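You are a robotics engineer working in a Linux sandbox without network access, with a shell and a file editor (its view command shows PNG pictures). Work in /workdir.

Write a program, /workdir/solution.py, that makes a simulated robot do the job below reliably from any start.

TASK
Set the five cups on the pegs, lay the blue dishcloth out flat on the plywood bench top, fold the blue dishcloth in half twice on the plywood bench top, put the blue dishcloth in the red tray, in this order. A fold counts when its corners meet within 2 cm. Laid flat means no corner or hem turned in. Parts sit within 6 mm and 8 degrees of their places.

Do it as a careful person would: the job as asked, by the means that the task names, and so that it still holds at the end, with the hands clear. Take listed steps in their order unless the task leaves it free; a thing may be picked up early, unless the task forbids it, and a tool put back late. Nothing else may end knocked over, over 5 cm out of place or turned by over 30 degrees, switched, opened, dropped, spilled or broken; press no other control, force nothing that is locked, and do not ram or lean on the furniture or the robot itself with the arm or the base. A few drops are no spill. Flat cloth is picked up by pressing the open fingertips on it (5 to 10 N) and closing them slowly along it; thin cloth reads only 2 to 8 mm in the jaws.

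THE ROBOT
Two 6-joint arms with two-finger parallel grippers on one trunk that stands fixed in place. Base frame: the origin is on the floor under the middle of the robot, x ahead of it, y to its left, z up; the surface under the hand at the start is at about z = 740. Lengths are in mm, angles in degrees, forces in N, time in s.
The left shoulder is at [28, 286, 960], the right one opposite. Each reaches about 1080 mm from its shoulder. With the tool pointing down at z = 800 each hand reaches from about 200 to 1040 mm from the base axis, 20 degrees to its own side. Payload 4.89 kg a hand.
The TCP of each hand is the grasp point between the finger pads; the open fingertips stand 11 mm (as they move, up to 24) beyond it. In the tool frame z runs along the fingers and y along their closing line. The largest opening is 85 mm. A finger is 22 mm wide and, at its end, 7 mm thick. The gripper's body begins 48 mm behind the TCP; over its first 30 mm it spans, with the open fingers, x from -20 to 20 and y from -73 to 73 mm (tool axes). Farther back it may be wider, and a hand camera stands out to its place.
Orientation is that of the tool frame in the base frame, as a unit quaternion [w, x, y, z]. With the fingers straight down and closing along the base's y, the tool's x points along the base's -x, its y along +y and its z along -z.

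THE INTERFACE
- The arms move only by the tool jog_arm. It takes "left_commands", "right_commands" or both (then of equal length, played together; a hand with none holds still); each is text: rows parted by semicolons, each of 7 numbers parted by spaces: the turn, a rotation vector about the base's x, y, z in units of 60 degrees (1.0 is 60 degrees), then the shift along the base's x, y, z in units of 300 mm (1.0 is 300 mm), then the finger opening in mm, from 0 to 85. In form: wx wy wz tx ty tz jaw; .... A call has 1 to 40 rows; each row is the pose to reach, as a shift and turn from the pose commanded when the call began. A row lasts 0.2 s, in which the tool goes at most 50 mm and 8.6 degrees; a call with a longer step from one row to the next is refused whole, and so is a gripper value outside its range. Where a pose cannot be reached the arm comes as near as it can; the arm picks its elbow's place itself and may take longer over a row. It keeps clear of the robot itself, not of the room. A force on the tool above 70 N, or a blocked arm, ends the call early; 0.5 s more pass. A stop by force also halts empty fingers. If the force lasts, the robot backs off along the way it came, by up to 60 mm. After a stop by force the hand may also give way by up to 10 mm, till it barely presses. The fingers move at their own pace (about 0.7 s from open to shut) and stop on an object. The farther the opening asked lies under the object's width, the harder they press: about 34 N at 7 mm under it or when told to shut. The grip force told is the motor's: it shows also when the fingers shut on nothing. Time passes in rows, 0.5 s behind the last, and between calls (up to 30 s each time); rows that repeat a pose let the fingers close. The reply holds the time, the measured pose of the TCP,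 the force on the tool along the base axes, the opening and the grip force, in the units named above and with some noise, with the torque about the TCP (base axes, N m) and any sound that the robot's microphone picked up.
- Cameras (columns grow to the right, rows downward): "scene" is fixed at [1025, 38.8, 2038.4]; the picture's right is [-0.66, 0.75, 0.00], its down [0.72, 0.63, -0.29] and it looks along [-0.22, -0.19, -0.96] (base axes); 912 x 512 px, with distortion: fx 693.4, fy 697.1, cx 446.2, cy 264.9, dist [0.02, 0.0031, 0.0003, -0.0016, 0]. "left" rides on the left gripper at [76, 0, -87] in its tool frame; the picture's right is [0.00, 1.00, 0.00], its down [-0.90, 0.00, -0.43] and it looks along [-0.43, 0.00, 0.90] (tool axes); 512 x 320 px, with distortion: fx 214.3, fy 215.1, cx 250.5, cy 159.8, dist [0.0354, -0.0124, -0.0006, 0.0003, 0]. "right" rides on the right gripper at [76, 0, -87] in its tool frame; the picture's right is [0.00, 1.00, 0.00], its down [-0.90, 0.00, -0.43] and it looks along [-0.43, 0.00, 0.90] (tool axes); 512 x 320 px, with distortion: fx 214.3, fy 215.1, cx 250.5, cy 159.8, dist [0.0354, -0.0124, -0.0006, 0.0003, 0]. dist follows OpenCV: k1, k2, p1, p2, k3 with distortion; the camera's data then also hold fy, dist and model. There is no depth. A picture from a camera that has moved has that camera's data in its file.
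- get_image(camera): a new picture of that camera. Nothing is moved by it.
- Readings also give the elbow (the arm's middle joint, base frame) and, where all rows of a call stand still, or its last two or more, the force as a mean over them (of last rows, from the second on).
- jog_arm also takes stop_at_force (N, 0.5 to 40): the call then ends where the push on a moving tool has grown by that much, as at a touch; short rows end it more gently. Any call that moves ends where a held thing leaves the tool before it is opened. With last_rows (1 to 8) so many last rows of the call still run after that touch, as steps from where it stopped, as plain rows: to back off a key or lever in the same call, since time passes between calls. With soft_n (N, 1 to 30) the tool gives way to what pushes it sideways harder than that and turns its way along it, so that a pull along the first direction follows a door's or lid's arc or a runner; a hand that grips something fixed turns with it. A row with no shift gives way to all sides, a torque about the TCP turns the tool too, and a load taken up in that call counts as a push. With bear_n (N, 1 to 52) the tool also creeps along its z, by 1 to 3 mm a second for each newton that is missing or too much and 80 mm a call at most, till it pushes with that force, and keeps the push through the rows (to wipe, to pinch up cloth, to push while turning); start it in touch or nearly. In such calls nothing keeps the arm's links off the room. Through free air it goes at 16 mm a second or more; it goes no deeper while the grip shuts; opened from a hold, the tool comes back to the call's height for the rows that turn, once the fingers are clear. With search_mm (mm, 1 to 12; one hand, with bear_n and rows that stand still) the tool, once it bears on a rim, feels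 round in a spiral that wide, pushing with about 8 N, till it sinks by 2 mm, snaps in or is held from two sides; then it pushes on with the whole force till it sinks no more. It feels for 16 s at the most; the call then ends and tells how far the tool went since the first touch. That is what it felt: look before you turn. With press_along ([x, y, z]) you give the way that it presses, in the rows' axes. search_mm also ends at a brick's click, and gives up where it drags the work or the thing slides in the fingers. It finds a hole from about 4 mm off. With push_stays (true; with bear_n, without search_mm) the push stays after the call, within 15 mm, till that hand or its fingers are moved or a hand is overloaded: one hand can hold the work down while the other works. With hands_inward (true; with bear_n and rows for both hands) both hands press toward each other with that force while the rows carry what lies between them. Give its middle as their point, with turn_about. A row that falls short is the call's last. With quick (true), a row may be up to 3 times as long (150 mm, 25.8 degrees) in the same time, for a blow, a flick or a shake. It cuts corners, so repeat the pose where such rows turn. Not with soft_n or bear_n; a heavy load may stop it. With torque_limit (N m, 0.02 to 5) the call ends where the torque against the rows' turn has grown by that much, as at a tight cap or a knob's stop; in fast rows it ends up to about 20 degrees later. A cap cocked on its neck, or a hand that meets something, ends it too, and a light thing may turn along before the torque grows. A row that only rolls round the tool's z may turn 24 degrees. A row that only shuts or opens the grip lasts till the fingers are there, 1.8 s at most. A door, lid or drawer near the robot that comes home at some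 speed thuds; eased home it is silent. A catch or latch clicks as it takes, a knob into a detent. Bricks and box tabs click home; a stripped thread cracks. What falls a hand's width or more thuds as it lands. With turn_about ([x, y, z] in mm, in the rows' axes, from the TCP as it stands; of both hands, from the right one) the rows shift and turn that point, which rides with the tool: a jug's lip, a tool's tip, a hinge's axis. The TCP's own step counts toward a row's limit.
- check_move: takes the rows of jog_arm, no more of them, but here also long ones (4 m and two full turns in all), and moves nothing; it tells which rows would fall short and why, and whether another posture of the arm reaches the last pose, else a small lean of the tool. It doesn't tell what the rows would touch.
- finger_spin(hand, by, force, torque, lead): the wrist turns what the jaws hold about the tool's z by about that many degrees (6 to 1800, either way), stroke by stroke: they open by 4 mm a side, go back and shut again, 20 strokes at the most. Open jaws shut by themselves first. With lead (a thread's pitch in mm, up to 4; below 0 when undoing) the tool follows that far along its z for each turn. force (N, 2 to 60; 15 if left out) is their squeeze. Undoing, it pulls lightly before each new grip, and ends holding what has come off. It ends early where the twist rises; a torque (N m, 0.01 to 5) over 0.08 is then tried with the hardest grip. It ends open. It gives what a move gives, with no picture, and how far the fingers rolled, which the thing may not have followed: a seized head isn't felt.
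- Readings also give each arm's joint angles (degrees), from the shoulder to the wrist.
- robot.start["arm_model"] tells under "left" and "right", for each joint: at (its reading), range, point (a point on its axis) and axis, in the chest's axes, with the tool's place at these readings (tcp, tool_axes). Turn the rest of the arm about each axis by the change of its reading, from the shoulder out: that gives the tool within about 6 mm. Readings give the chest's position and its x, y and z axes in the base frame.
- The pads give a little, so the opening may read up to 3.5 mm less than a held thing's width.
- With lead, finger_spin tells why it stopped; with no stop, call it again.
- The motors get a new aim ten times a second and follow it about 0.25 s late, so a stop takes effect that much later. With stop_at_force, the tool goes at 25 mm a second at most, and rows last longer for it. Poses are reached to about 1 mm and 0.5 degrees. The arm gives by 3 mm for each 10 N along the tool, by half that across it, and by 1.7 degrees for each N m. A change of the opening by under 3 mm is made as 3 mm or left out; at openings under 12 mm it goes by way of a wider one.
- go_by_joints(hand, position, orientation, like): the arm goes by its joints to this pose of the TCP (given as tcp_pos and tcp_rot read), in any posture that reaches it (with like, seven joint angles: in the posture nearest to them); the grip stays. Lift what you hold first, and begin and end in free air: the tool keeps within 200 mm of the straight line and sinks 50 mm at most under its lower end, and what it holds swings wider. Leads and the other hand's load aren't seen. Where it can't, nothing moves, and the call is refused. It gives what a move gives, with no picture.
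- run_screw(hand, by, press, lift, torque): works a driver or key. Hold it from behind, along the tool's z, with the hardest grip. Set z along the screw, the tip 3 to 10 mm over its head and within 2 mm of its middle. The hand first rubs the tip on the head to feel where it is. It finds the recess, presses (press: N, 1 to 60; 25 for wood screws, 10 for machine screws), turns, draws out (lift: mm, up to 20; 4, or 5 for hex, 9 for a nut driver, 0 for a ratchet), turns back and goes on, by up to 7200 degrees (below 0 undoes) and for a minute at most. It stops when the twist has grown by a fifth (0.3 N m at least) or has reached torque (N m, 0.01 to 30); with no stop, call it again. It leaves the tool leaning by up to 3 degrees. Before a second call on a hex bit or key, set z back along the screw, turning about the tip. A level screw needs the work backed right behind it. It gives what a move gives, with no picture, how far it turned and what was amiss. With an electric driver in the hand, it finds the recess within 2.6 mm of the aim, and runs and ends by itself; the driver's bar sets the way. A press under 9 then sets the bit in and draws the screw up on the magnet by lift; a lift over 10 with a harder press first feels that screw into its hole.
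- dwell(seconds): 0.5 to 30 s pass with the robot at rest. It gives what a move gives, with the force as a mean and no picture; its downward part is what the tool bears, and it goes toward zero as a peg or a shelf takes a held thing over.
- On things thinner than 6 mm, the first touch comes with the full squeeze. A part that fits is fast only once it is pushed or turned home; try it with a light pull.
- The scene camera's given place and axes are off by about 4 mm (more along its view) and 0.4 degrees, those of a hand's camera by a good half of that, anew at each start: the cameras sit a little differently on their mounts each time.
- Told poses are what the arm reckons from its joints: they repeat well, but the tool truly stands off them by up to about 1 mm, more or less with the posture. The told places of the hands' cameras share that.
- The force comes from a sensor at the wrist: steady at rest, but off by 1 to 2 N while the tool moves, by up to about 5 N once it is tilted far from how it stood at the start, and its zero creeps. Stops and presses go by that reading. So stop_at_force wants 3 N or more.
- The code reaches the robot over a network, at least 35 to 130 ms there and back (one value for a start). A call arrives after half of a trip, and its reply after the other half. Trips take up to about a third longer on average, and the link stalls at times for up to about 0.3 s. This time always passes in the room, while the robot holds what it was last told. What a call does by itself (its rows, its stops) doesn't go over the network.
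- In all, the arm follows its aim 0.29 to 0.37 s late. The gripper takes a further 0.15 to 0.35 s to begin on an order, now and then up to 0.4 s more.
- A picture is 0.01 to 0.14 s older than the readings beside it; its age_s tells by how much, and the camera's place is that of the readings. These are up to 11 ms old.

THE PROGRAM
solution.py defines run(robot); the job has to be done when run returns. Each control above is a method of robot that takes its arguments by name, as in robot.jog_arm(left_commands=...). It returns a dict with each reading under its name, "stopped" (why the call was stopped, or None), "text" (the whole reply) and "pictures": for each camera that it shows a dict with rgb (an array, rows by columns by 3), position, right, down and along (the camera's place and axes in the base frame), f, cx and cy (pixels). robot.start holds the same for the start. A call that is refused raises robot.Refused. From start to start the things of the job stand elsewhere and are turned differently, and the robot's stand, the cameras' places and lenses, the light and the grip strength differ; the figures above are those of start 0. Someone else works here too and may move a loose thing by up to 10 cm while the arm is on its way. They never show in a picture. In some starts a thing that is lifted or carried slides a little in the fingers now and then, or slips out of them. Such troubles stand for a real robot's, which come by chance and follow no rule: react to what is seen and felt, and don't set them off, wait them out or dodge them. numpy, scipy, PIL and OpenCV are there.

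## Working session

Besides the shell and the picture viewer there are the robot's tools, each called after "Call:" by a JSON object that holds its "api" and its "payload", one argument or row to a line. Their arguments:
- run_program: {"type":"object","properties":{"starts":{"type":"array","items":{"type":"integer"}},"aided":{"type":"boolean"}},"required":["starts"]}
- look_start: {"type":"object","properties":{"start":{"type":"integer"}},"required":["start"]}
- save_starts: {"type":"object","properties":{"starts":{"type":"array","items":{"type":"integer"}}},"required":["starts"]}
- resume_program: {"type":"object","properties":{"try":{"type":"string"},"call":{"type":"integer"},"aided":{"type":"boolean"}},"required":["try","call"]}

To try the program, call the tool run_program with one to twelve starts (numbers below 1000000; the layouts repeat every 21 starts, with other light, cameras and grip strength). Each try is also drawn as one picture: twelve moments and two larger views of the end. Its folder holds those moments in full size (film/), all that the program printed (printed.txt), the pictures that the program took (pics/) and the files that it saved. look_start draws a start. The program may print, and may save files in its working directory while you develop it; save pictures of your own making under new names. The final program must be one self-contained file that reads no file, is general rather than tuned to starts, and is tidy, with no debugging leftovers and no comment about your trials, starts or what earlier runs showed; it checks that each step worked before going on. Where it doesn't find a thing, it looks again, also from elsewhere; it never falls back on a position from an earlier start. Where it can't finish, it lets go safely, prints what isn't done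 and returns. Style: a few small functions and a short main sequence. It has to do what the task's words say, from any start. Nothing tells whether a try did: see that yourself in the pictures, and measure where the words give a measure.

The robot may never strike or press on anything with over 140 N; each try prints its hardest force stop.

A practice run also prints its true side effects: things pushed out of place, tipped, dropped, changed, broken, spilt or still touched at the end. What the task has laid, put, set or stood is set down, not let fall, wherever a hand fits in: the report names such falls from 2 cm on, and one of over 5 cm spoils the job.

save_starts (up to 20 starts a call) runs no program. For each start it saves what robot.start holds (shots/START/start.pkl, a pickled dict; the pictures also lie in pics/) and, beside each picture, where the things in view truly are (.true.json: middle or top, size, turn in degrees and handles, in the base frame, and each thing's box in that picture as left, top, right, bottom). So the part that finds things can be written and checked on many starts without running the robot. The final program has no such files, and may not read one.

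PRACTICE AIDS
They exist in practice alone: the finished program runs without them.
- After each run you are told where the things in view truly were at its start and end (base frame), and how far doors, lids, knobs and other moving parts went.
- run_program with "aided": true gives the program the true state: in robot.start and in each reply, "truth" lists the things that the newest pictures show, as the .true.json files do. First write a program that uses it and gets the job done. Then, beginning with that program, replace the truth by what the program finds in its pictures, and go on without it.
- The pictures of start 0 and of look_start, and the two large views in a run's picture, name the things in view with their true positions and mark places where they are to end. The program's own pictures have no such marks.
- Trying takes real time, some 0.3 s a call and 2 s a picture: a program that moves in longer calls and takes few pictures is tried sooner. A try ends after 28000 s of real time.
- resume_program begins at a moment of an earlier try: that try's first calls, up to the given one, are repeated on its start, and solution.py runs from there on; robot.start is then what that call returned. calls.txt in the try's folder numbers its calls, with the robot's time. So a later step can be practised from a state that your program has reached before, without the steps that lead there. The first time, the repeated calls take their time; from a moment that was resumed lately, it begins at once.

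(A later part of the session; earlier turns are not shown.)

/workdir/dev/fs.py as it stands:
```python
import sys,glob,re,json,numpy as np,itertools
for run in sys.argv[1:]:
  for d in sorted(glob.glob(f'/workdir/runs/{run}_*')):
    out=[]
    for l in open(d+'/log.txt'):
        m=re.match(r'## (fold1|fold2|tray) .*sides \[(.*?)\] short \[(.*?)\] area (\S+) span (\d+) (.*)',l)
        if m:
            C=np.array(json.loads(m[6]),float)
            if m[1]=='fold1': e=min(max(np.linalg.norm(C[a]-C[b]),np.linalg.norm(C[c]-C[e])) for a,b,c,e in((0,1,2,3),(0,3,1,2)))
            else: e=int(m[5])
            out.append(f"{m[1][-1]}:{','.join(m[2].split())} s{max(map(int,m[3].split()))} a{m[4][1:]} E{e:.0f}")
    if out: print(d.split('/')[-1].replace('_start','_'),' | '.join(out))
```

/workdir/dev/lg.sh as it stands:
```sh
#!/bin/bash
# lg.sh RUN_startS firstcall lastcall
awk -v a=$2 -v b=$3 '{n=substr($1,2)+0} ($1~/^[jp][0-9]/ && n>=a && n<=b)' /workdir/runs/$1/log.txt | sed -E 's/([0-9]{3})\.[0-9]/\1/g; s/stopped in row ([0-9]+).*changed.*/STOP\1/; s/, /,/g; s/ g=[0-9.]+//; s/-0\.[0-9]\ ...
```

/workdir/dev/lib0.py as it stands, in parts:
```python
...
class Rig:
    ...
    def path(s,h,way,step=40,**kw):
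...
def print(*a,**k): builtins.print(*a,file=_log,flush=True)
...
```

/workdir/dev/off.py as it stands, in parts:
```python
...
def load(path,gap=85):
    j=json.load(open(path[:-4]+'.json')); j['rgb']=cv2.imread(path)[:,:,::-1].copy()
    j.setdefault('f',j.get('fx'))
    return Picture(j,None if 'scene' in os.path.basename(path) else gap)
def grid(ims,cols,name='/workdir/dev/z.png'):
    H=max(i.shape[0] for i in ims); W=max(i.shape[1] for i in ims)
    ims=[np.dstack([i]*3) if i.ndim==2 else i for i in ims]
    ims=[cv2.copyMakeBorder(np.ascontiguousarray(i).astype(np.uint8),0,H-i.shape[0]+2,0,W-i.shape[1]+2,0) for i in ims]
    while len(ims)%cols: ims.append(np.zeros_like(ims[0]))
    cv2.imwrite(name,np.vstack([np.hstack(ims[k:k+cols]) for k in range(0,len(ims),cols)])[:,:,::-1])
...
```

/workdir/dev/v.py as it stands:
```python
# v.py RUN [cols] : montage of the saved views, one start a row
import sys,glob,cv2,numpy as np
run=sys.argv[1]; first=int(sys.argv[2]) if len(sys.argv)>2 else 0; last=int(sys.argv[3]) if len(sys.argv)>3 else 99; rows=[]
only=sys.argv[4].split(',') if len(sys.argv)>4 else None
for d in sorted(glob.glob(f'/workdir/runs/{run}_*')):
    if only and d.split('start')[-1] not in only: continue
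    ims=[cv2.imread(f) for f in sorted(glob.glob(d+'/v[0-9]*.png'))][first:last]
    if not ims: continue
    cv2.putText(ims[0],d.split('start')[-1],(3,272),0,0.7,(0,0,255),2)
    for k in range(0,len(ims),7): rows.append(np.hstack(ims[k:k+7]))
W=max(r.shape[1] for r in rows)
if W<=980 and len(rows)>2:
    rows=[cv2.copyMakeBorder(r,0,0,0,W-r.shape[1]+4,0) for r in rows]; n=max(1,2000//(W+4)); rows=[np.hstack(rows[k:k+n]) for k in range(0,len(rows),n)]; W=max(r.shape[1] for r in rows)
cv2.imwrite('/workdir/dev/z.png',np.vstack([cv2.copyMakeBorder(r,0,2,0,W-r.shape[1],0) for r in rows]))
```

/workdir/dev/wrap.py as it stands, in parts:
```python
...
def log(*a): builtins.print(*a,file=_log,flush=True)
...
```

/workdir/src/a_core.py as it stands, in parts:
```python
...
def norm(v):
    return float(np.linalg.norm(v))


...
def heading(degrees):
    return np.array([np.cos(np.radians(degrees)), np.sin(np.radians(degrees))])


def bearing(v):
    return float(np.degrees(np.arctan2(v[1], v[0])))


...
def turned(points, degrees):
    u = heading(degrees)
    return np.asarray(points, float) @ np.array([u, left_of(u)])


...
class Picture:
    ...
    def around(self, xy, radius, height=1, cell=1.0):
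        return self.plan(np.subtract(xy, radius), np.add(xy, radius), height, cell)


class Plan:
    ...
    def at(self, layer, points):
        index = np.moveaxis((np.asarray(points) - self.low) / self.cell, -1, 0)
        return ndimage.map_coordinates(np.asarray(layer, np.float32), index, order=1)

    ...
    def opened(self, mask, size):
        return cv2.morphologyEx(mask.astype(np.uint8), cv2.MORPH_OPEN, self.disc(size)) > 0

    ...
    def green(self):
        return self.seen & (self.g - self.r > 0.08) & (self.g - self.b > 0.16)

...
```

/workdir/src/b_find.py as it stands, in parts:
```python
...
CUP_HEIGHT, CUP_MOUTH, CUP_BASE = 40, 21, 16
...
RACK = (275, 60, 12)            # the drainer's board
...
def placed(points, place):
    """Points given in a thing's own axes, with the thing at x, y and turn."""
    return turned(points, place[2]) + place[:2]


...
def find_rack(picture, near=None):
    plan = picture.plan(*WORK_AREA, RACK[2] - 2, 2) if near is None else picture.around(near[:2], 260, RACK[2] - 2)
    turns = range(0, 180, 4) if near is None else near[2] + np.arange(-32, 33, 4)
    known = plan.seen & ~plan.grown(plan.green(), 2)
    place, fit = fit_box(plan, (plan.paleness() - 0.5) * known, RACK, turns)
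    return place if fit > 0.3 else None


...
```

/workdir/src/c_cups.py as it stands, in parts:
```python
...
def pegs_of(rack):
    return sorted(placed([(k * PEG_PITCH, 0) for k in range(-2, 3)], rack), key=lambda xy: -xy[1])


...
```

```bash
cd /workdir && cat dev/pp.py; python3 dev/v.py 048 0 99 17
```

```text
# pp.py RUN_startS n n n ... [-s scale]: montage of pictures by number (scene pictures are cropped round the lane)
import sys; sys.path.insert(0,'/workdir/dev'); from off import *
run=sys.argv[1]; ims=[]
for n in sys.argv[2:]:
    if n.startswith('v'): ims.append(cv2.resize(cv2.imread(f'/workdir/runs/{run}/{n}.png')[:,:,::-1],(320,320))); continue
    f=glob.glob(f'/workdir/runs/{run}/pics/{int(n):03d}_*.png')[0]; p=load(f)
    if 'scene' in f:
        u,v=p.project([740,-440,800]).astype(int); im=cv2.copyMakeBorder(p.rgb,200,200,200,200,0)[v+200-130:v+200+130,u+200-208:u+200+208]; im=cv2.resize(im,(512,320),interpolation=cv2.INTER_CUBIC)
    else: im=p.rgb.copy()
    cv2.putText(im,n,(3,16),0,0.6,(255,255,255),2); ims.append(im)
grid(ims,min(len(ims),3))
```

View /workdir/dev/z.png

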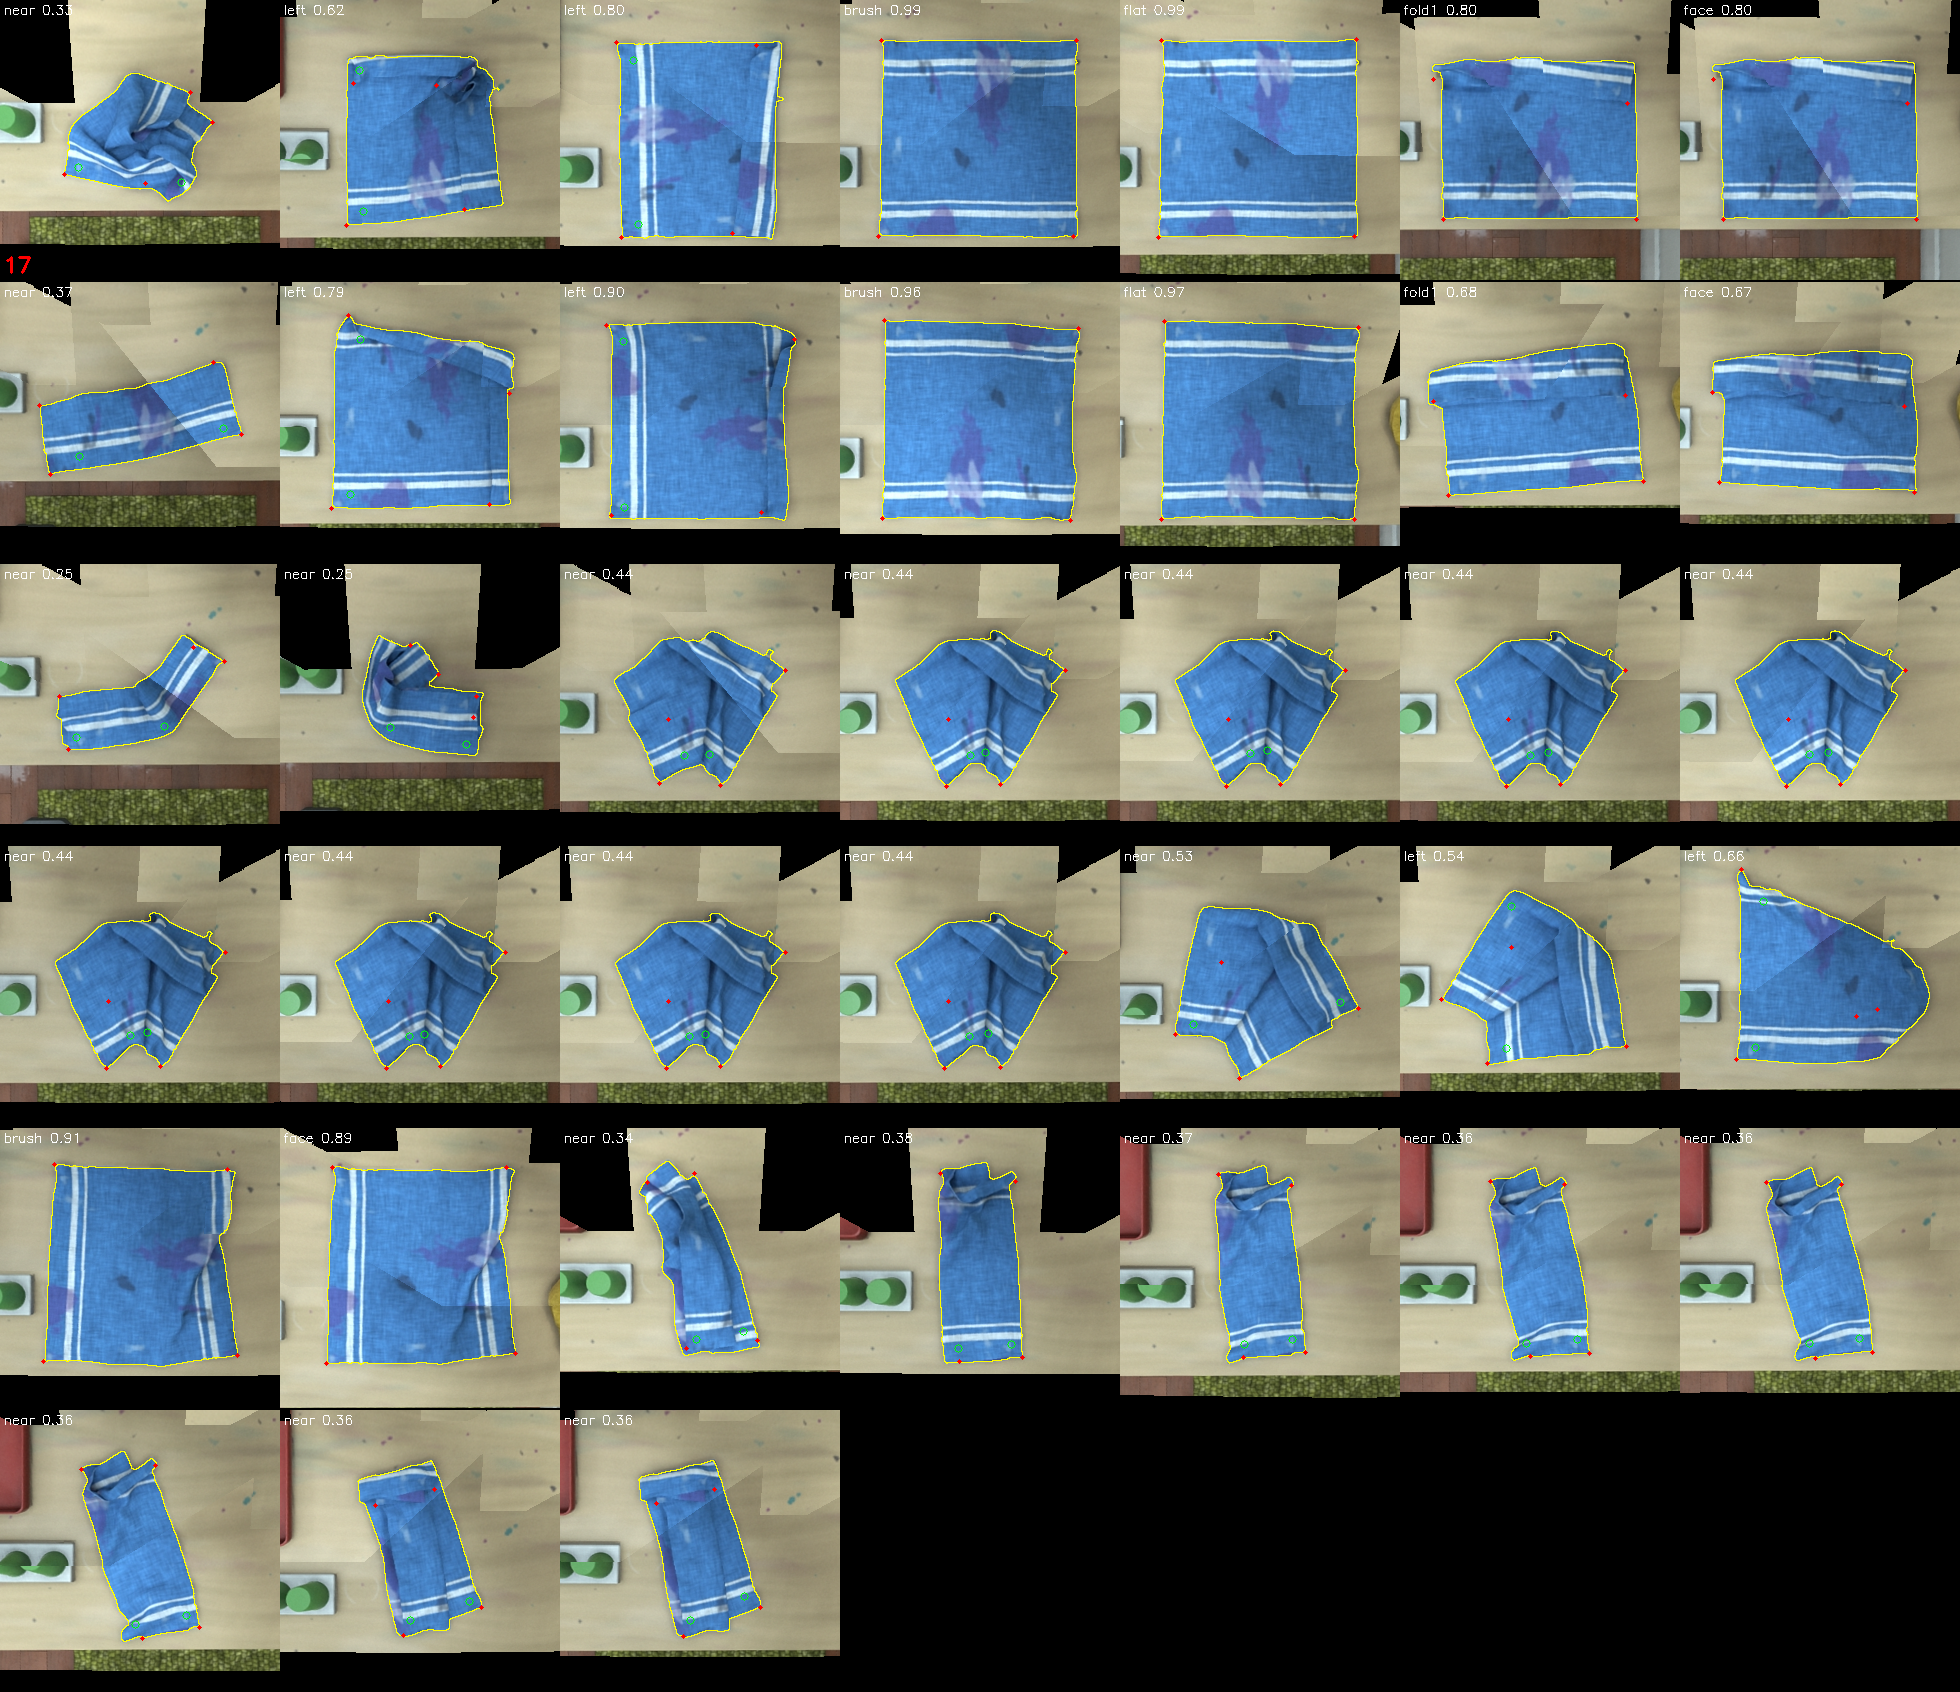

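```bash
cd /workdir && dev/lg.sh 048_start17 238 258 150; grep -n "^bottom\|^held\|^nipped\|^corners\|^edge\|^rack" runs/048_start17/log.txt | cut -c1-170 | head -20; dev/lg.sh 048_start17 595 604 150
```

```text
p238 right
j239 t=486 r [622,-697,808] gap=84.7 
p240 right
j241 t=490 l [532,-379,863] gap=62.6 F=[0,0,-1.0] 
j242 t=494 r [533,-714,863] gap=61.9 F=[-2.4,0,0] 
j243 t=497 l [529,-377,743] gap=62.6 F=[1.6,1.6,0] 
j243 t=497 r [529,-716,743] gap=61.9 F=[-3.9,0,0] 
j244 t=500 l [559,-408,770] gap=46.2 F=[1.3,0,-1.3] 
j244 t=500 r [559,-686,770] gap=45.9 F=[-3.5,0,-1.5] 
j245 t=502 l [553,-400,750] gap=1.7 F=[1.7,1.2,0] 
j245 t=502 r [553,-694,750] gap=1.7 F=[-3.2,0,0] 
p246 scene
j247 t=508 l [520,-408,964] gap=1.7 
j247 t=508 r [521,-686,964] gap=1.7 F=[-1.5,0,-1.0] 
j248 t=514 l [768,-401,883] gap=1.7 F=[0,0,-1.0]  !!r as the arm can: row 21 (row 21: joint 3 at its end (1 is at the shoulder); short by 16.0 mm an
j248 t=514 r [786,-686,881] gap=1.7 F=[-1.8,0,0] 
p249 left
p250 right
j251 t=516 l [768,-401,882] gap=1.7  !! far as the arm can: row 1 (row 1: joint 3 at its end (1 is at the shoulder); short by 8.0 mm and 1.0 degrees
j251 t=516 r [781,-692,877] gap=1.7 F=[-1.4,1.6,0] 
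p252 scene
j253 t=517 l [768,-400,891] gap=21.8 F=[1.3,1.2,-1.1] 
j253 t=517 r [781,-693,886] gap=21.8 F=[-1.4,0,0] 
j254 t=520 l [741,-373,951] gap=21.8 F=[1.6,0,0] 
j254 t=520 r [753,-719,947] gap=21.8 F=[-2.1,0,-1.3] 
j255 t=524 l [499,230,984] gap=21.8 
j256 t=527 r [774,-651,939] gap=84.7 
p257 right
j258 t=529 r [657,-470,938] gap=84.7 
84:edge 575.5 577.8
279:corners [ 563.7 -401.7  561.  -692.7] bite [7.6 8.9] [[564,-399,-6],[858,-407,2],[856,-698,1],[561,-692,12]]
289:nipped 1.7 1.7 [[562,-400,8],[848,-400,2],[853,-693,1],[563,-688,6]]
296:bottom [ 705.8 -608.2] [ 669.8 -694.2] [[777,-401,140],[587,-407,11],[592,-697,6],[793,-684,132]]
300:held [[777,-400,139],[592,-407,10],[593,-697,6],[788,-690,128]]
320:corners [ 561.  -405.6  557.7 -697.6] bite [ 8.9 11.1] [[792,-397,11],[561,-404,11],[557,-696,4],[731,-684,6]]
330:nipped 1.7 2.0 [[792,-397,11],[560,-402,9],[558,-695,9],[730,-684,6]]
544:corners [ 559.5 -430.   560.1 -721.9] bite [9.6 9.4] [[849,-722,1],[560,-721,-4],[559,-428,-3],[856,-433,5]]
554:nipped 2.0 1.7 [[849,-722,1],[559,-722,9],[559,-428,10],[855,-432,4]]
561:bottom [ 702.8 -591.9] [ 626.8 -719.9] [[611,-726,8],[757,-716,162],[744,-428,163],[600,-434,2]]
566:held [[611,-726,8],[752,-722,157],[743,-429,163],[600,-434,3]]
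594:corners [ 568.6 -413.8  553.1 -707.3] bite [ 5.1 15.8] [[551,-705,0],[681,-695,5],[760,-411,1],[568,-413,1]]
604:nipped 2.0 2.0 [[553,-705,11],[681,-695,5],[760,-411,1],[567,-413,7]]
1099:corners [ 558.1 -432.   570.6 -723.7] bite [10.7  4.1] [[556,-431,-5],[570,-723,2],[845,-704,1],[851,-447,4]]
1109:nipped 2.0 2.0 [[557,-432,11],[569,-723,5],[845,-704,1],[851,-447,4]]
j595 t=1218 r [480,-560,984] gap=85.3 F=[0,0,-1.2] 
j596 t=1223 l [636,-484,774] gap=39.4 F=[2.6,-3.5,4.1] 
j597 t=1224 l [636,-484,773] gap=39.4 F=[2.1,0,0] STOP2
j598 t=1226 r [649,-540,787] gap=40.5 F=[0,0,8.6] 
j599 t=1227 r [648,-540,786] gap=40.1 STOP2
j600 t=1228 l [636,-484,768] gap=39.1 F=[3.6,0,1.9]  !! far as the arm can: row 2 (row 2: joint 3 at its end (1 is at the shoulder); short by 2.0 mm
j600 t=1228 r [648,-538,783] gap=40.5 F=[0,-2.6,4.3] 
j601 t=1230 l [636,-484,777] gap=2.0 F=[2.7,0,-1.7] 
j601 t=1230 r [648,-537,793] gap=0.0 F=[0,0,-1.4] 
j602 t=1232 l [636,-484,777] gap=22.1 F=[2.6,0,-1.4] 
j602 t=1232 r [648,-537,793] gap=22.1 F=[0,0,-1.0] 
j603 t=1234 l [636,-484,847] gap=22.1 F=[2.1,0,-1.3] 
j603 t=1234 r [647,-537,864] gap=22.1 F=[0,0,-1.2] 
j604 t=1239 l [499,229,984] gap=22.1 F=[0,-1.6,0] 
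```

```bash
cd /workdir && cat dev/off.py; ls runs/048_start17/pics | grep png | sed -n 18,30p; ls runs/048_start20/pics | grep png | sed -n 1,30p | tr '\n' ' '
```

```text
# offline helpers
import glob,json,pickle,os,sys
_src=''.join(open(f).read() for f in sorted(glob.glob('/workdir/src/[a-y]_*.py')))
exec(compile(_src,'src','exec'),globals())
np.set_printoptions(precision=1,suppress=True,linewidth=200)
def load(path,gap=85):
    j=json.load(open(path[:-4]+'.json')); j['rgb']=cv2.imread(path)[:,:,::-1].copy()
    j.setdefault('f',j.get('fx'))
    return Picture(j,None if 'scene' in os.path.basename(path) else gap)
def grid(ims,cols,name='/workdir/dev/z.png'):
    H=max(i.shape[0] for i in ims); W=max(i.shape[1] for i in ims)
    ims=[np.dstack([i]*3) if i.ndim==2 else i for i in ims]
    ims=[cv2.copyMakeBorder(np.ascontiguousarray(i).astype(np.uint8),0,H-i.shape[0]+2,0,W-i.shape[1]+2,0) for i in ims]
    while len(ims)%cols: ims.append(np.zeros_like(ims[0]))
    cv2.imwrite(name,np.vstack([np.hstack(ims[k:k+cols]) for k in range(0,len(ims),cols)])[:,:,::-1])
def up(a): return np.ascontiguousarray(a[::-1,::-1])   # plan -> x up, y left
def drawn(c,pts=(),C=None,scale=1):
    pl=c.plan; im=pl.rgb.copy()
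    if c.found:
        im[c.mask&~(cv2.erode(c.mask.astype(np.uint8),np.ones((3,3)))>0)]=(255,255,0)
    im=up(im); im=cv2.resize(im,None,fx=scale,fy=scale,interpolation=cv2.INTER_AREA)
    def ix(q): i=((np.array(pl.xy.shape[:2])-1)-(np.array(q[:2])-pl.low)/pl.cell)*scale; return int(i[1]),int(i[0])
    for q in pts: cv2.circle(im,ix(q),4,(0,255,0),1)
    for k,q in enumerate(C if C is not None else []): cv2.circle(im,ix(q),2,(255,0,0),-1); cv2.putText(im,str(k),ix(q),0,0.5,(255,0,0),1)
    return im
091_scene.png
093_right.png
096_right.png
1006_right.png
1018_right.png
1020_right.png
102_scene.png
1032_right.png
1034_right.png
1047_right.png
1049_right.png
104_right.png
1061_right.png
000_left.png 000_right.png 000_scene.png 003_scene.png 005_right.png 008_scene.png 010_right.png 013_right.png 026_right.png 029_right.png 042_right.png 045_right.png 058_right.png 061_right.png 074_right.png 077_right.png 089_right.png 092_scene.png 094_right.png 096_right.png 099_right.png 101_right.png 103_right.png 106_right.png 108_right.png 110_right.png 112_right.png 115_scene.png 117_right.png 119_right.png 
```

```bash
cd /workdir && cat > dev/t1.py <<'E'
import sys; sys.path.insert(0,'/workdir/dev'); from off import *
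ims=[]
for f,rack in(('runs/048_start17/pics/093_right.png',np.array([712,-234,90.])),):
    p=load('/workdir/'+f); way=np.array([0,1.])
    end = max(placed([(-RACK[0] / 2, 0), (RACK[0] / 2, 0)], rack), key=lambda xy: xy @ way)
    plan=p.around(end,260,0)
    ahead, aside = np.moveaxis(turned(plan.xy - end, -bearing(way)), -1, 0)
    things = plan.opened(plan.seen & ~plan.wood, 9) & (abs(aside) < RACK[1] / 2 + 8) & (ahead > 14)
    print(ahead[things].min()); im=plan.rgb.copy(); im[things]=(im[things]*0.5+np.array([127,0,0])).astype(np.uint8)
    ims+=[p.rgb,up(im)]
p=load('/workdir/runs/048_start20/pics/089_right.png'); rack=find_rack(p,np.array([729,-110,89.])); print(rack)
tops=p.around(rack[:2],160,RACK[2]+CUP_HEIGHT); g=tops.green()
ring = np.array([8 * heading(a) for a in range(0, 360, 45)])
for peg in pegs_of(rack): print(peg,tops.at(g,peg+ring).mean(),[round(float(tops.at(l,peg+ring).mean()),2) for l in(tops.g-tops.r,tops.g-tops.b,tops.g)])
ims+=[p.rgb,up(tops.rgb),up(g*255)]
grid(ims,3)
E
python3 dev/t1.py
```

```text
14.999999999999998
[730.  -99.3  88.5]
[732.8  10.6] 0.40002236 [0.11, 0.27, 5.23]
[731.4 -44.3] 0.803209 [0.31, 0.31, 4.95]
[730.  -99.3] 0.6826118 [0.22, 0.18, 5.17]
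[ 728.6 -154.3] 1.0 [0.42, 0.46, 5.01]
[ 727.2 -209.3] 1.0 [0.44, 0.48, 5.07]
```

View /workdir/dev/z.png

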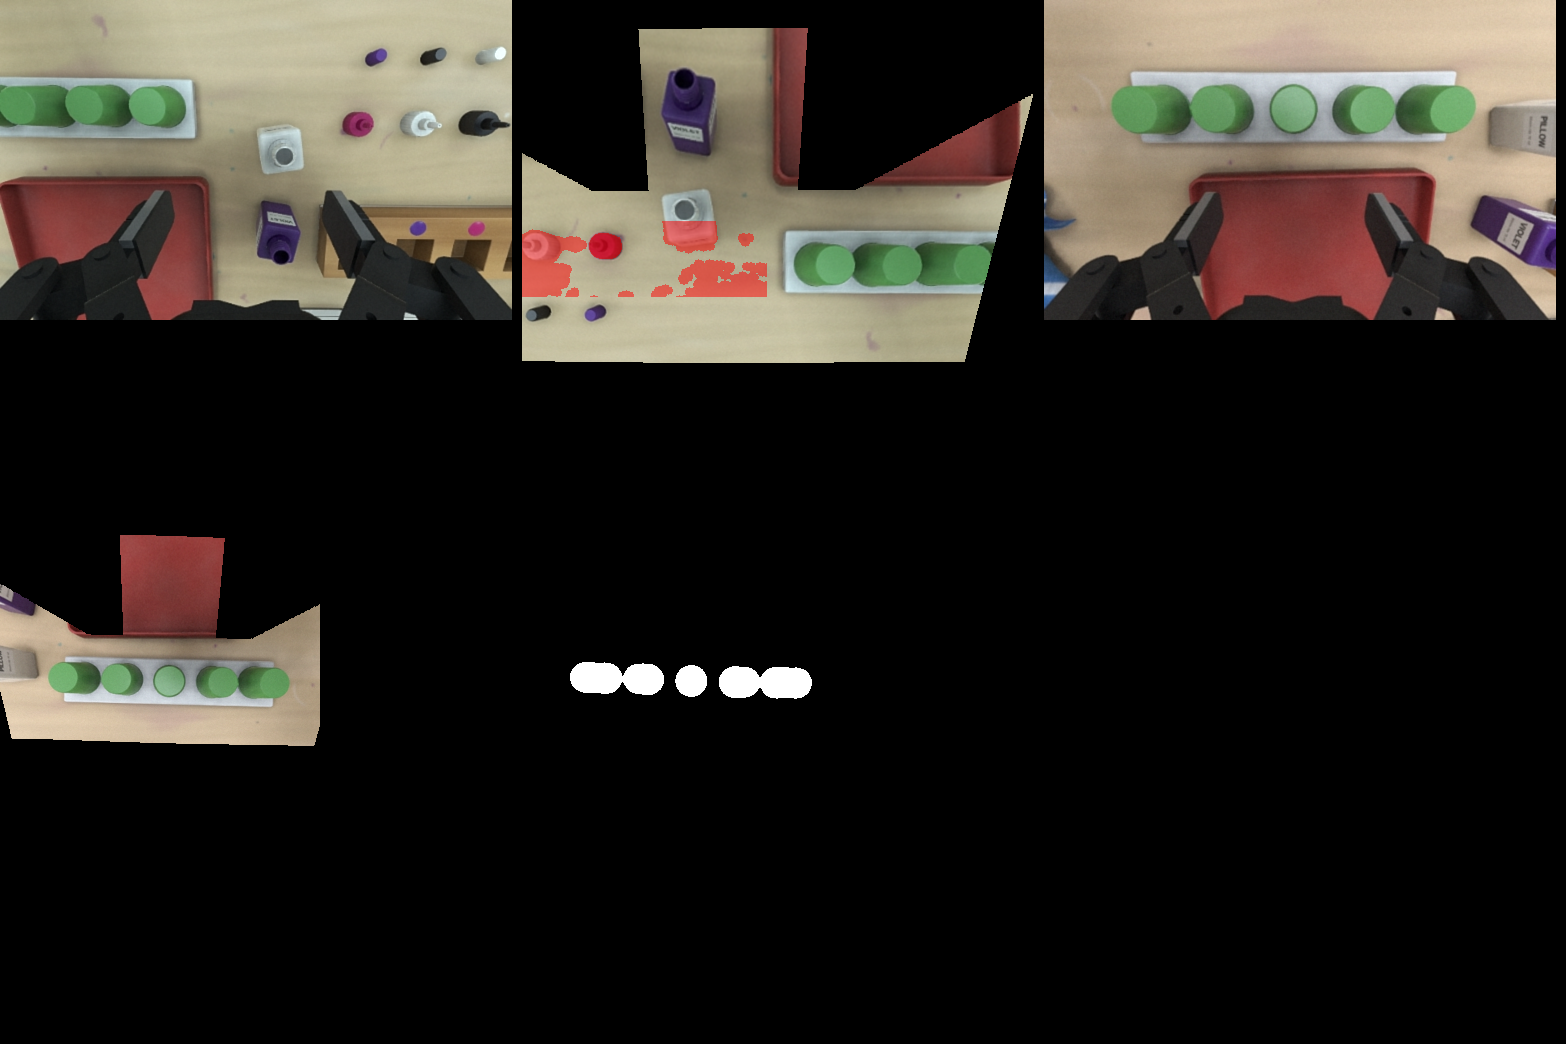

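```bash
cd /workdir && python3 dev/fs.py 044 045 046 047 | cut -c1-170; cat dev/fe.py; python3 dev/fe.py 048; ls shots | tr '\n' ' '
```

```text
044_1 1:285,142,297,140 s3 a.50 E13 | 2:145,153,147,149 s6 a.27 E13 | y:145,156,149,153 s7 a.27 E13
044_2 1:290,143,298,143 s4 a.51 E14 | 2:178,158,135,160 s30 a.28 E21 | y:159,171,146,155 s8 a.30 E23
044_3 1:293,116,295,133 s3 a.46 E39
045_12 1:294,148,297,142 s7 a.53 E20 | 2:158,151,145,143 s7 a.27 E16 | y:159,155,153,150 s8 a.29 E20
045_13 1:294,140,304,147 s2 a.53 E6 | 2:154,146,149,146 s3 a.27 E7 | y:155,152,151,149 s4 a.28 E9
045_6 1:290,144,302,145 s1 a.52 E8 | 2:156,151,147,149 s5 a.27 E18 | y:153,147,153,151 s4 a.28 E15
047_11 1:290,142,293,144 s4 a.50 E12 | 2:149,147,141,147 s4 a.26 E10 | y:148,149,148,147 s2 a.27 E12
047_14 1:294,146,291,147 s4 a.51 E13 | 2:150,147,146,147 s7 a.26 E18 | y:150,150,150,150 s7 a.27 E16
047_15 1:291,142,293,143 s6 a.50 E10 | 2:151,146,148,145 s6 a.26 E12 | y:151,147,149,151 s5 a.27 E12
047_4 1:294,146,296,145 s5 a.52 E13 | 2:158,146,143,149 s3 a.27 E19 | y:158,149,151,152 s5 a.28 E16
047_8 1:290,144,297,145 s3 a.52 E12 | 2:150,147,145,147 s2 a.26 E12 | y:149,148,155,149 s3 a.28 E15
047_9 1:291,145,296,143 s2 a.51 E10 | 2:152,146,143,147 s6 a.26 E15 | y:153,150,148,148 s4 a.27 E14
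import sys,glob,re,json,numpy as np
def C(l): return np.array(json.loads(l[l.index('[['):].strip()),float)
f=lambda v:'('+','.join(f'{x:.0f}' for x in v)+')'
acc={}
for run in sys.argv[1:]:
  for d in sorted(glob.glob(f'/workdir/runs/{run}_*')):
    L=[l for l in open(d+'/log.txt') if re.match('bottom|held|## (fold|tray|swung)',l)]
    if len(L)<8 or not L[-1].startswith('## tray'): continue
    b1,h1,f1,sw,b2,h2,f2,tr=map(C,L[-8:])
    top=sorted(np.argsort(-b1[:,2])[:2],key=lambda k:-b1[k,1]); bot=sorted(np.argsort(b1[:,2])[:2],key=lambda k:-b1[k,1])
    # second fold: the right end (k=1) goes far and lies below; layers from the bottom: it is turned over
    lay=[top[1],bot[1],bot[0],top[0]]
    row={'h1L':(h1[top[0]]-h1[bot[0]])[:2],'h1R':(h1[top[1]]-h1[bot[1]])[:2],'f1L':f1[top[0]]-f1[bot[0]],'f1R':f1[top[1]]-f1[bot[1]]}
    for name,c in (('f2',f2),('tr',tr)):
        for j in (1,2,3): row[f'{name}{j}']=c[lay[j]]-c[lay[0]]
    for k,v in row.items(): acc.setdefault(k,[]).append(v)
    print(d.split('/')[-1].replace('_start','_'),' '.join(f(v) for v in row.values()))
print(' '.join(k+f(np.mean(v,0))+'±'+f(np.std(v,0)) for k,v in acc.items()))
048_0 (-4,-6) (-5,4) (-5,-1,7) (-9,2,0) (-4,10,2) (-13,5,6) (-8,3,9) (-3,10,0) (-6,5,7) (-1,4,9)
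048_1 (4,-8) (24,1) (2,-5,7) (22,-2,2) (-4,5,1) (-4,-5,4) (2,-1,9) (-4,6,1) (-1,-3,5) (5,0,8)
048_16 (5,-2) (4,1) (3,1,8) (1,-3,4) (-1,0,2) (11,-1,3) (4,4,19) (-2,2,1) (2,-1,3) (6,2,10)
048_18 (4,-5) (8,1) (2,0,6) (7,0,8) (0,-5,2) (0,-7,4) (1,-7,14) (-3,-3,2) (-2,-6,4) (2,-8,12)
048_19 (3,-1) (2,5) (-2,2,5) (-1,3,1) (-3,1,1) (-5,0,7) (-5,-2,11) (-4,0,1) (-3,1,8) (0,-2,11)
048_2 (6,3) (0,2) (0,4,1) (-4,-1,1) (-2,5,0) (-6,1,2) (-5,0,3) (-1,3,1) (-4,-1,3) (-2,-2,4)
048_3 (4,-2) (11,-1) (0,1,2) (5,-4,0) (2,-7,0) (-1,-4,8) (1,-2,9) (-1,-5,2) (0,-2,9) (4,-3,10)
048_5 (3,-1) (6,0) (-1,0,5) (3,-1,2) (0,-3,3) (-2,3,8) (-1,3,15) (-1,-2,3) (0,3,9) (3,2,13)
048_7 (9,-3) (6,5) (4,-1,2) (4,2,9) (0,-4,2) (-4,-1,8) (0,2,9) (-2,-2,2) (-3,0,8) (2,1,8)
h1L(4,-3)±(3,3) h1R(6,2)±(8,2) f1L(0,0,5)±(3,2,2) f1R(3,-0,3)±(8,2,3) f21(-1,0,1)±(2,5,1) f22(-3,-1,6)±(6,4,2) f23(-1,0,11)±(4,3,4) tr1(-2,1,1)±(1,4,1) tr2(-2,-0,6)±(2,3,2) tr3(2,-1,9)±(3,3,2)
0 1 10 11 12 13 14 15 16 17 18 19 2 20 21 22 23 24 25 26 27 28 29 3 30 31 32 33 34 35 36 37 38 39 4 5 6 7 8 9 
```

```bash
cd /workdir && cat > dev/pd.py <<'E'
# pinch distances and sideways forces
import glob,re,json,numpy as np,sys
out=[]
for d in sorted(sum((glob.glob(f'/workdir/runs/{r}_*') for r in sys.argv[1:]),[])):
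    L=open(d+'/log.txt').read().split('\n')
    for i,l in enumerate(L):
        if l.startswith('## near') or l.startswith('## left'):
            J=[re.match(r'  j(\d+) t=\d+ (\w) (\[.*?\]) gap=(\S+) g=\S+ F=(\[.*?\])',x) for x in L[i+1:i+12]]; J=[j for j in J if j]
            by={}
            for j in J: by.setdefault(j[1],{})[j[2]]=j
            b=[v for v in by.values() if len(v)==2]
            if len(b)<2: continue
            P=[np.array(json.loads(b[1][h][3])) for h in 'lr']; F=[np.array(json.loads(b[1][h][5])) for h in 'lr']
            out.append((round(np.linalg.norm((P[0]-P[1])[:2])),l[3:7],d.split('/')[-1],l.split()[2],round(np.linalg.norm(F[0][:2]-F[1][:2]),1),b[1]['l'][4],b[1]['r'][4]))
out.sort()
for o in out[:45]: print(*o)
print(len(out),'miss L',sum(float(o[5])<1 for o in out),'miss R',sum(float(o[6])<1 for o in out))
E
python3 dev/pd.py 044 045 046 047 048
```

```text
45 near 048_start10 155 17.6 3.7 0.0
46 near 048_start17 608 2.1 1.4 0.0
47 near 048_start17 692 3.0 1.7 0.0
48 near 048_start17 678 2.2 0.0 0.0
49 near 048_start17 636 1.8 0.0 0.0
49 near 048_start17 650 2.3 0.0 0.0
52 near 048_start17 622 2.3 0.0 0.0
52 near 048_start17 664 3.3 0.0 0.0
52 near 048_start17 706 3.0 0.0 0.0
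54 near 048_start17 594 2.7 2.0 0.0
73 near 048_start17 956 2.5 4.1 0.3
74 near 048_start17 910 3.2 4.4 2.4
75 near 048_start17 970 2.0 4.1 0.0
75 near 048_start17 984 1.6 4.8 0.0
76 near 048_start1 124 1.0 2.4 2.7
78 near 048_start17 998 3.1 4.1 2.7
79 near 048_start17 942 1.8 3.7 0.0
93 near 048_start17 1074 3.4 4.8 2.7
102 near 048_start17 1052 3.6 0.0 0.0
106 near 045_start12 134 3.7 2.9 2.0
108 near 045_start4 436 1.5 4.0 2.4
112 near 048_start17 558 7.0 2.7 2.4
120 near 044_start2 103 2.7 3.3 3.7
124 near 048_start19 102 0.9 2.4 9.2
126 near 045_start12 112 1.1 2.9 0.0
126 near 048_start5 157 0.8 2.8 2.5
131 near 048_start17 532 5.4 3.7 5.1
132 near 048_start2 98 1.7 2.2 4.4
133 near 045_start11 97 0.7 3.6 4.8
133 near 045_start13 175 1.9 9.6 2.4
133 near 045_start8 85 2.3 2.4 3.6
136 near 047_start14 138 0.9 2.4 6.8
137 near 044_start8 83 1.8 0.0 6.4
139 near 048_start3 124 1.3 2.6 3.3
141 near 047_start14 124 0.3 0.0 2.7
142 left 048_start16 462 0.9 2.7 3.1
142 near 045_start12 85 1.3 2.3 6.4
147 near 048_start2 132 0.6 4.1 6.7
150 near 047_start11 130 1.4 2.8 7.2
151 near 048_start10 103 1.3 2.7 6.5
152 near 048_start16 106 0.9 4.1 4.8
152 near 048_start17 88 0.9 2.4 3.1
153 near 045_start4 85 1.8 4.0 6.5
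157 near 048_start3 96 0.7 2.3 4.3
158 near 045_start13 83 1.7 4.0 4.8
185 miss L 16 miss R 20
```

```bash
cd /workdir && grep -h "^bottom\|^held\|^nipped\|^corners\|^## fold\|^## flat\|^## swung\|^## tray" runs/048_start1/log.txt | cut -c1-200 | sed -n 1,18p; echo;  grep -h "^bottom\|^held\|^nipped\|^corners\|^## fold\|^## flat\|^## swung\|^## tray" runs/048_start18/log.txt | cut -c1-200 | head -15; python3 dev/v.py 048 0 99 1,18,16
```

```text
corners [ 564.2 -362.7  572.1 -652.9] bite [7.2 3.3] [[572,-654,-10],[565,-363,1],[855,-358,9],[855,-646,2]]
corners [ 562.6 -308.   573.7 -597.9] bite [9.5 4. ] [[575,-598,-13],[564,-308,0],[854,-303,9],[854,-592,3]]
corners [ 558.8 -306.8  568.5 -596.6] bite [12.9  8.1] [[572,-597,-14],[559,-307,-4],[848,-302,9],[848,-591,3]]
nipped 2.0 2.0 [[579,-595,5],[557,-312,9],[848,-303,9],[846,-592,3]]
corners [ 560.8 -305.3  571.5 -596.3] bite [8.9 3.6] [[573,-598,-14],[561,-307,-4],[854,-301,6],[853,-591,3]]
corners [ 557.9 -307.9  570.4 -597.9] bite [11.9  5.6] [[572,-599,-14],[559,-308,-6],[851,-300,6],[852,-591,3]]
nipped 1.5 2.0 [[583,-596,4],[557,-311,8],[851,-300,6],[851,-592,3]]
## flat 462 open 0.99 top 9 sides [289 293 287 290] short [4 4 3 3] area 0.99 span 417 [[657,-651,1],[639,-361,3],[934,-339,6],[949,-634,2]]
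corners [ 560.7 -354.7  571.6 -646. ] bite [9.  3.5] [[572,-647,-8],[561,-355,-5],[855,-346,7],[860,-637,3]]
corners [ 558.6 -308.1  574.7 -600.4] bite [11.5  3.5] [[576,-600,-13],[559,-308,-6],[852,-300,7],[857,-591,3]]
corners [ 558.4 -304.4  567.9 -595.7] bite [13.1  8.4] [[571,-596,-15],[559,-305,-7],[851,-302,7],[849,-594,3]]
nipped 1.5 2.0 [[579,-595,6],[556,-309,10],[851,-303,7],[848,-594,3]]
bottom [ 622.7 -291.1] [ 609.7 -581.1] [[734,-593,115],[721,-315,125],[622,-290,7],[606,-582,5]]
held [[629,-581,20],[625,-298,27],[621,-290,7],[605,-582,6]]
## fold1 541 open 0.51 top 19 sides [292 141 296 145] short [4 1 2 1] area 0.50 span 294 [[627,-584,7],[623,-295,12],[621,-290,5],[605,-582,5]]
## swung 553 open 0.53 top 18 sides [145 292 142 292] short [0 2 3 1] area 0.51 span 296 [[897,-446,5],[607,-460,9],[601,-462,4],[897,-464,2]]
corners [ 557.4 -314.5  556.9 -461. ] bite [11.6 11.9] [[854,-443,5],[564,-460,4],[558,-462,-1],[854,-461,3]]
nipped 2.4 2.4 [[853,-443,5],[563,-460,10],[559,-461,11],[853,-461,3]]

## flat 322 open 0.99 top 6 sides [297 291 298 295] short [4 1 2 3] area 1.03 span 418 [[608,-614,5],[901,-618,5],[910,-324,1],[613,-319,1]]
corners [ 565.2 -318.9  560.9 -615. ] bite [6.9 9.1] [[559,-615,1],[853,-612,5],[857,-323,1],[564,-319,-8]]
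nipped 1.6 1.6 [[559,-614,9],[853,-612,5],[857,-323,1],[563,-321,7]]
bottom [ 605.1 -316. ] [ 603.1 -611. ] [[719,-609,124],[601,-609,1],[604,-317,3],[719,-325,121]]
held [[603,-609,26],[600,-609,2],[603,-317,4],[606,-319,24]]
## fold1 349 open 0.5 top 17 sides [294 142 305 147] short [2 3 1 2] area 0.53 span 295 [[598,-612,9],[601,-609,1],[603,-317,3],[600,-318,5]]
## swung 361 open 0.51 top 17 sides [148 295 146 307] short [0 2 1 2] area 0.54 span 295 [[903,-480,5],[900,-479,1],[608,-476,2],[610,-478,4]]
corners [ 558.3 -330.9  558.8 -472.8] bite [11.4 11.1] [[854,-479,5],[851,-478,1],[557,-472,-3],[560,-475,-1]]
nipped 2.9 2.9 [[853,-478,5],[850,-477,1],[556,-470,10],[559,-474,11]]
bottom [ 611.1 -332.9] [ 622.1 -486.9] [[620,-485,1],[606,-462,5],[719,-465,126],[722,-467,126]]
held [[620,-485,1],[605,-462,6],[621,-478,31],[624,-481,33]]
## fold2 386 open 0.27 top 25 sides [155 160 148 150] short [ 0 11  1  2] area 0.28 span 27 [[620,-485,1],[605,-462,4],[614,-479,4],[616,-481,5]]
corners [ 555.7 -333.1  561.4 -478. ] bite [14.2 11.3] [[566,-484,-6],[551,-461,-6],[559,-478,-2],[562,-480,0]]
nipped 4.4 3.9 [[565,-482,11],[549,-461,9],[558,-478,13],[560,-480,14]]
## tray 414 open 0.27 top 29 sides [159 169 158 147] short [ 4 16  2  4] area 0.29 span 28 [[822,-165,5],[809,-140,9],[819,-158,9],[823,-161,10]]
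```

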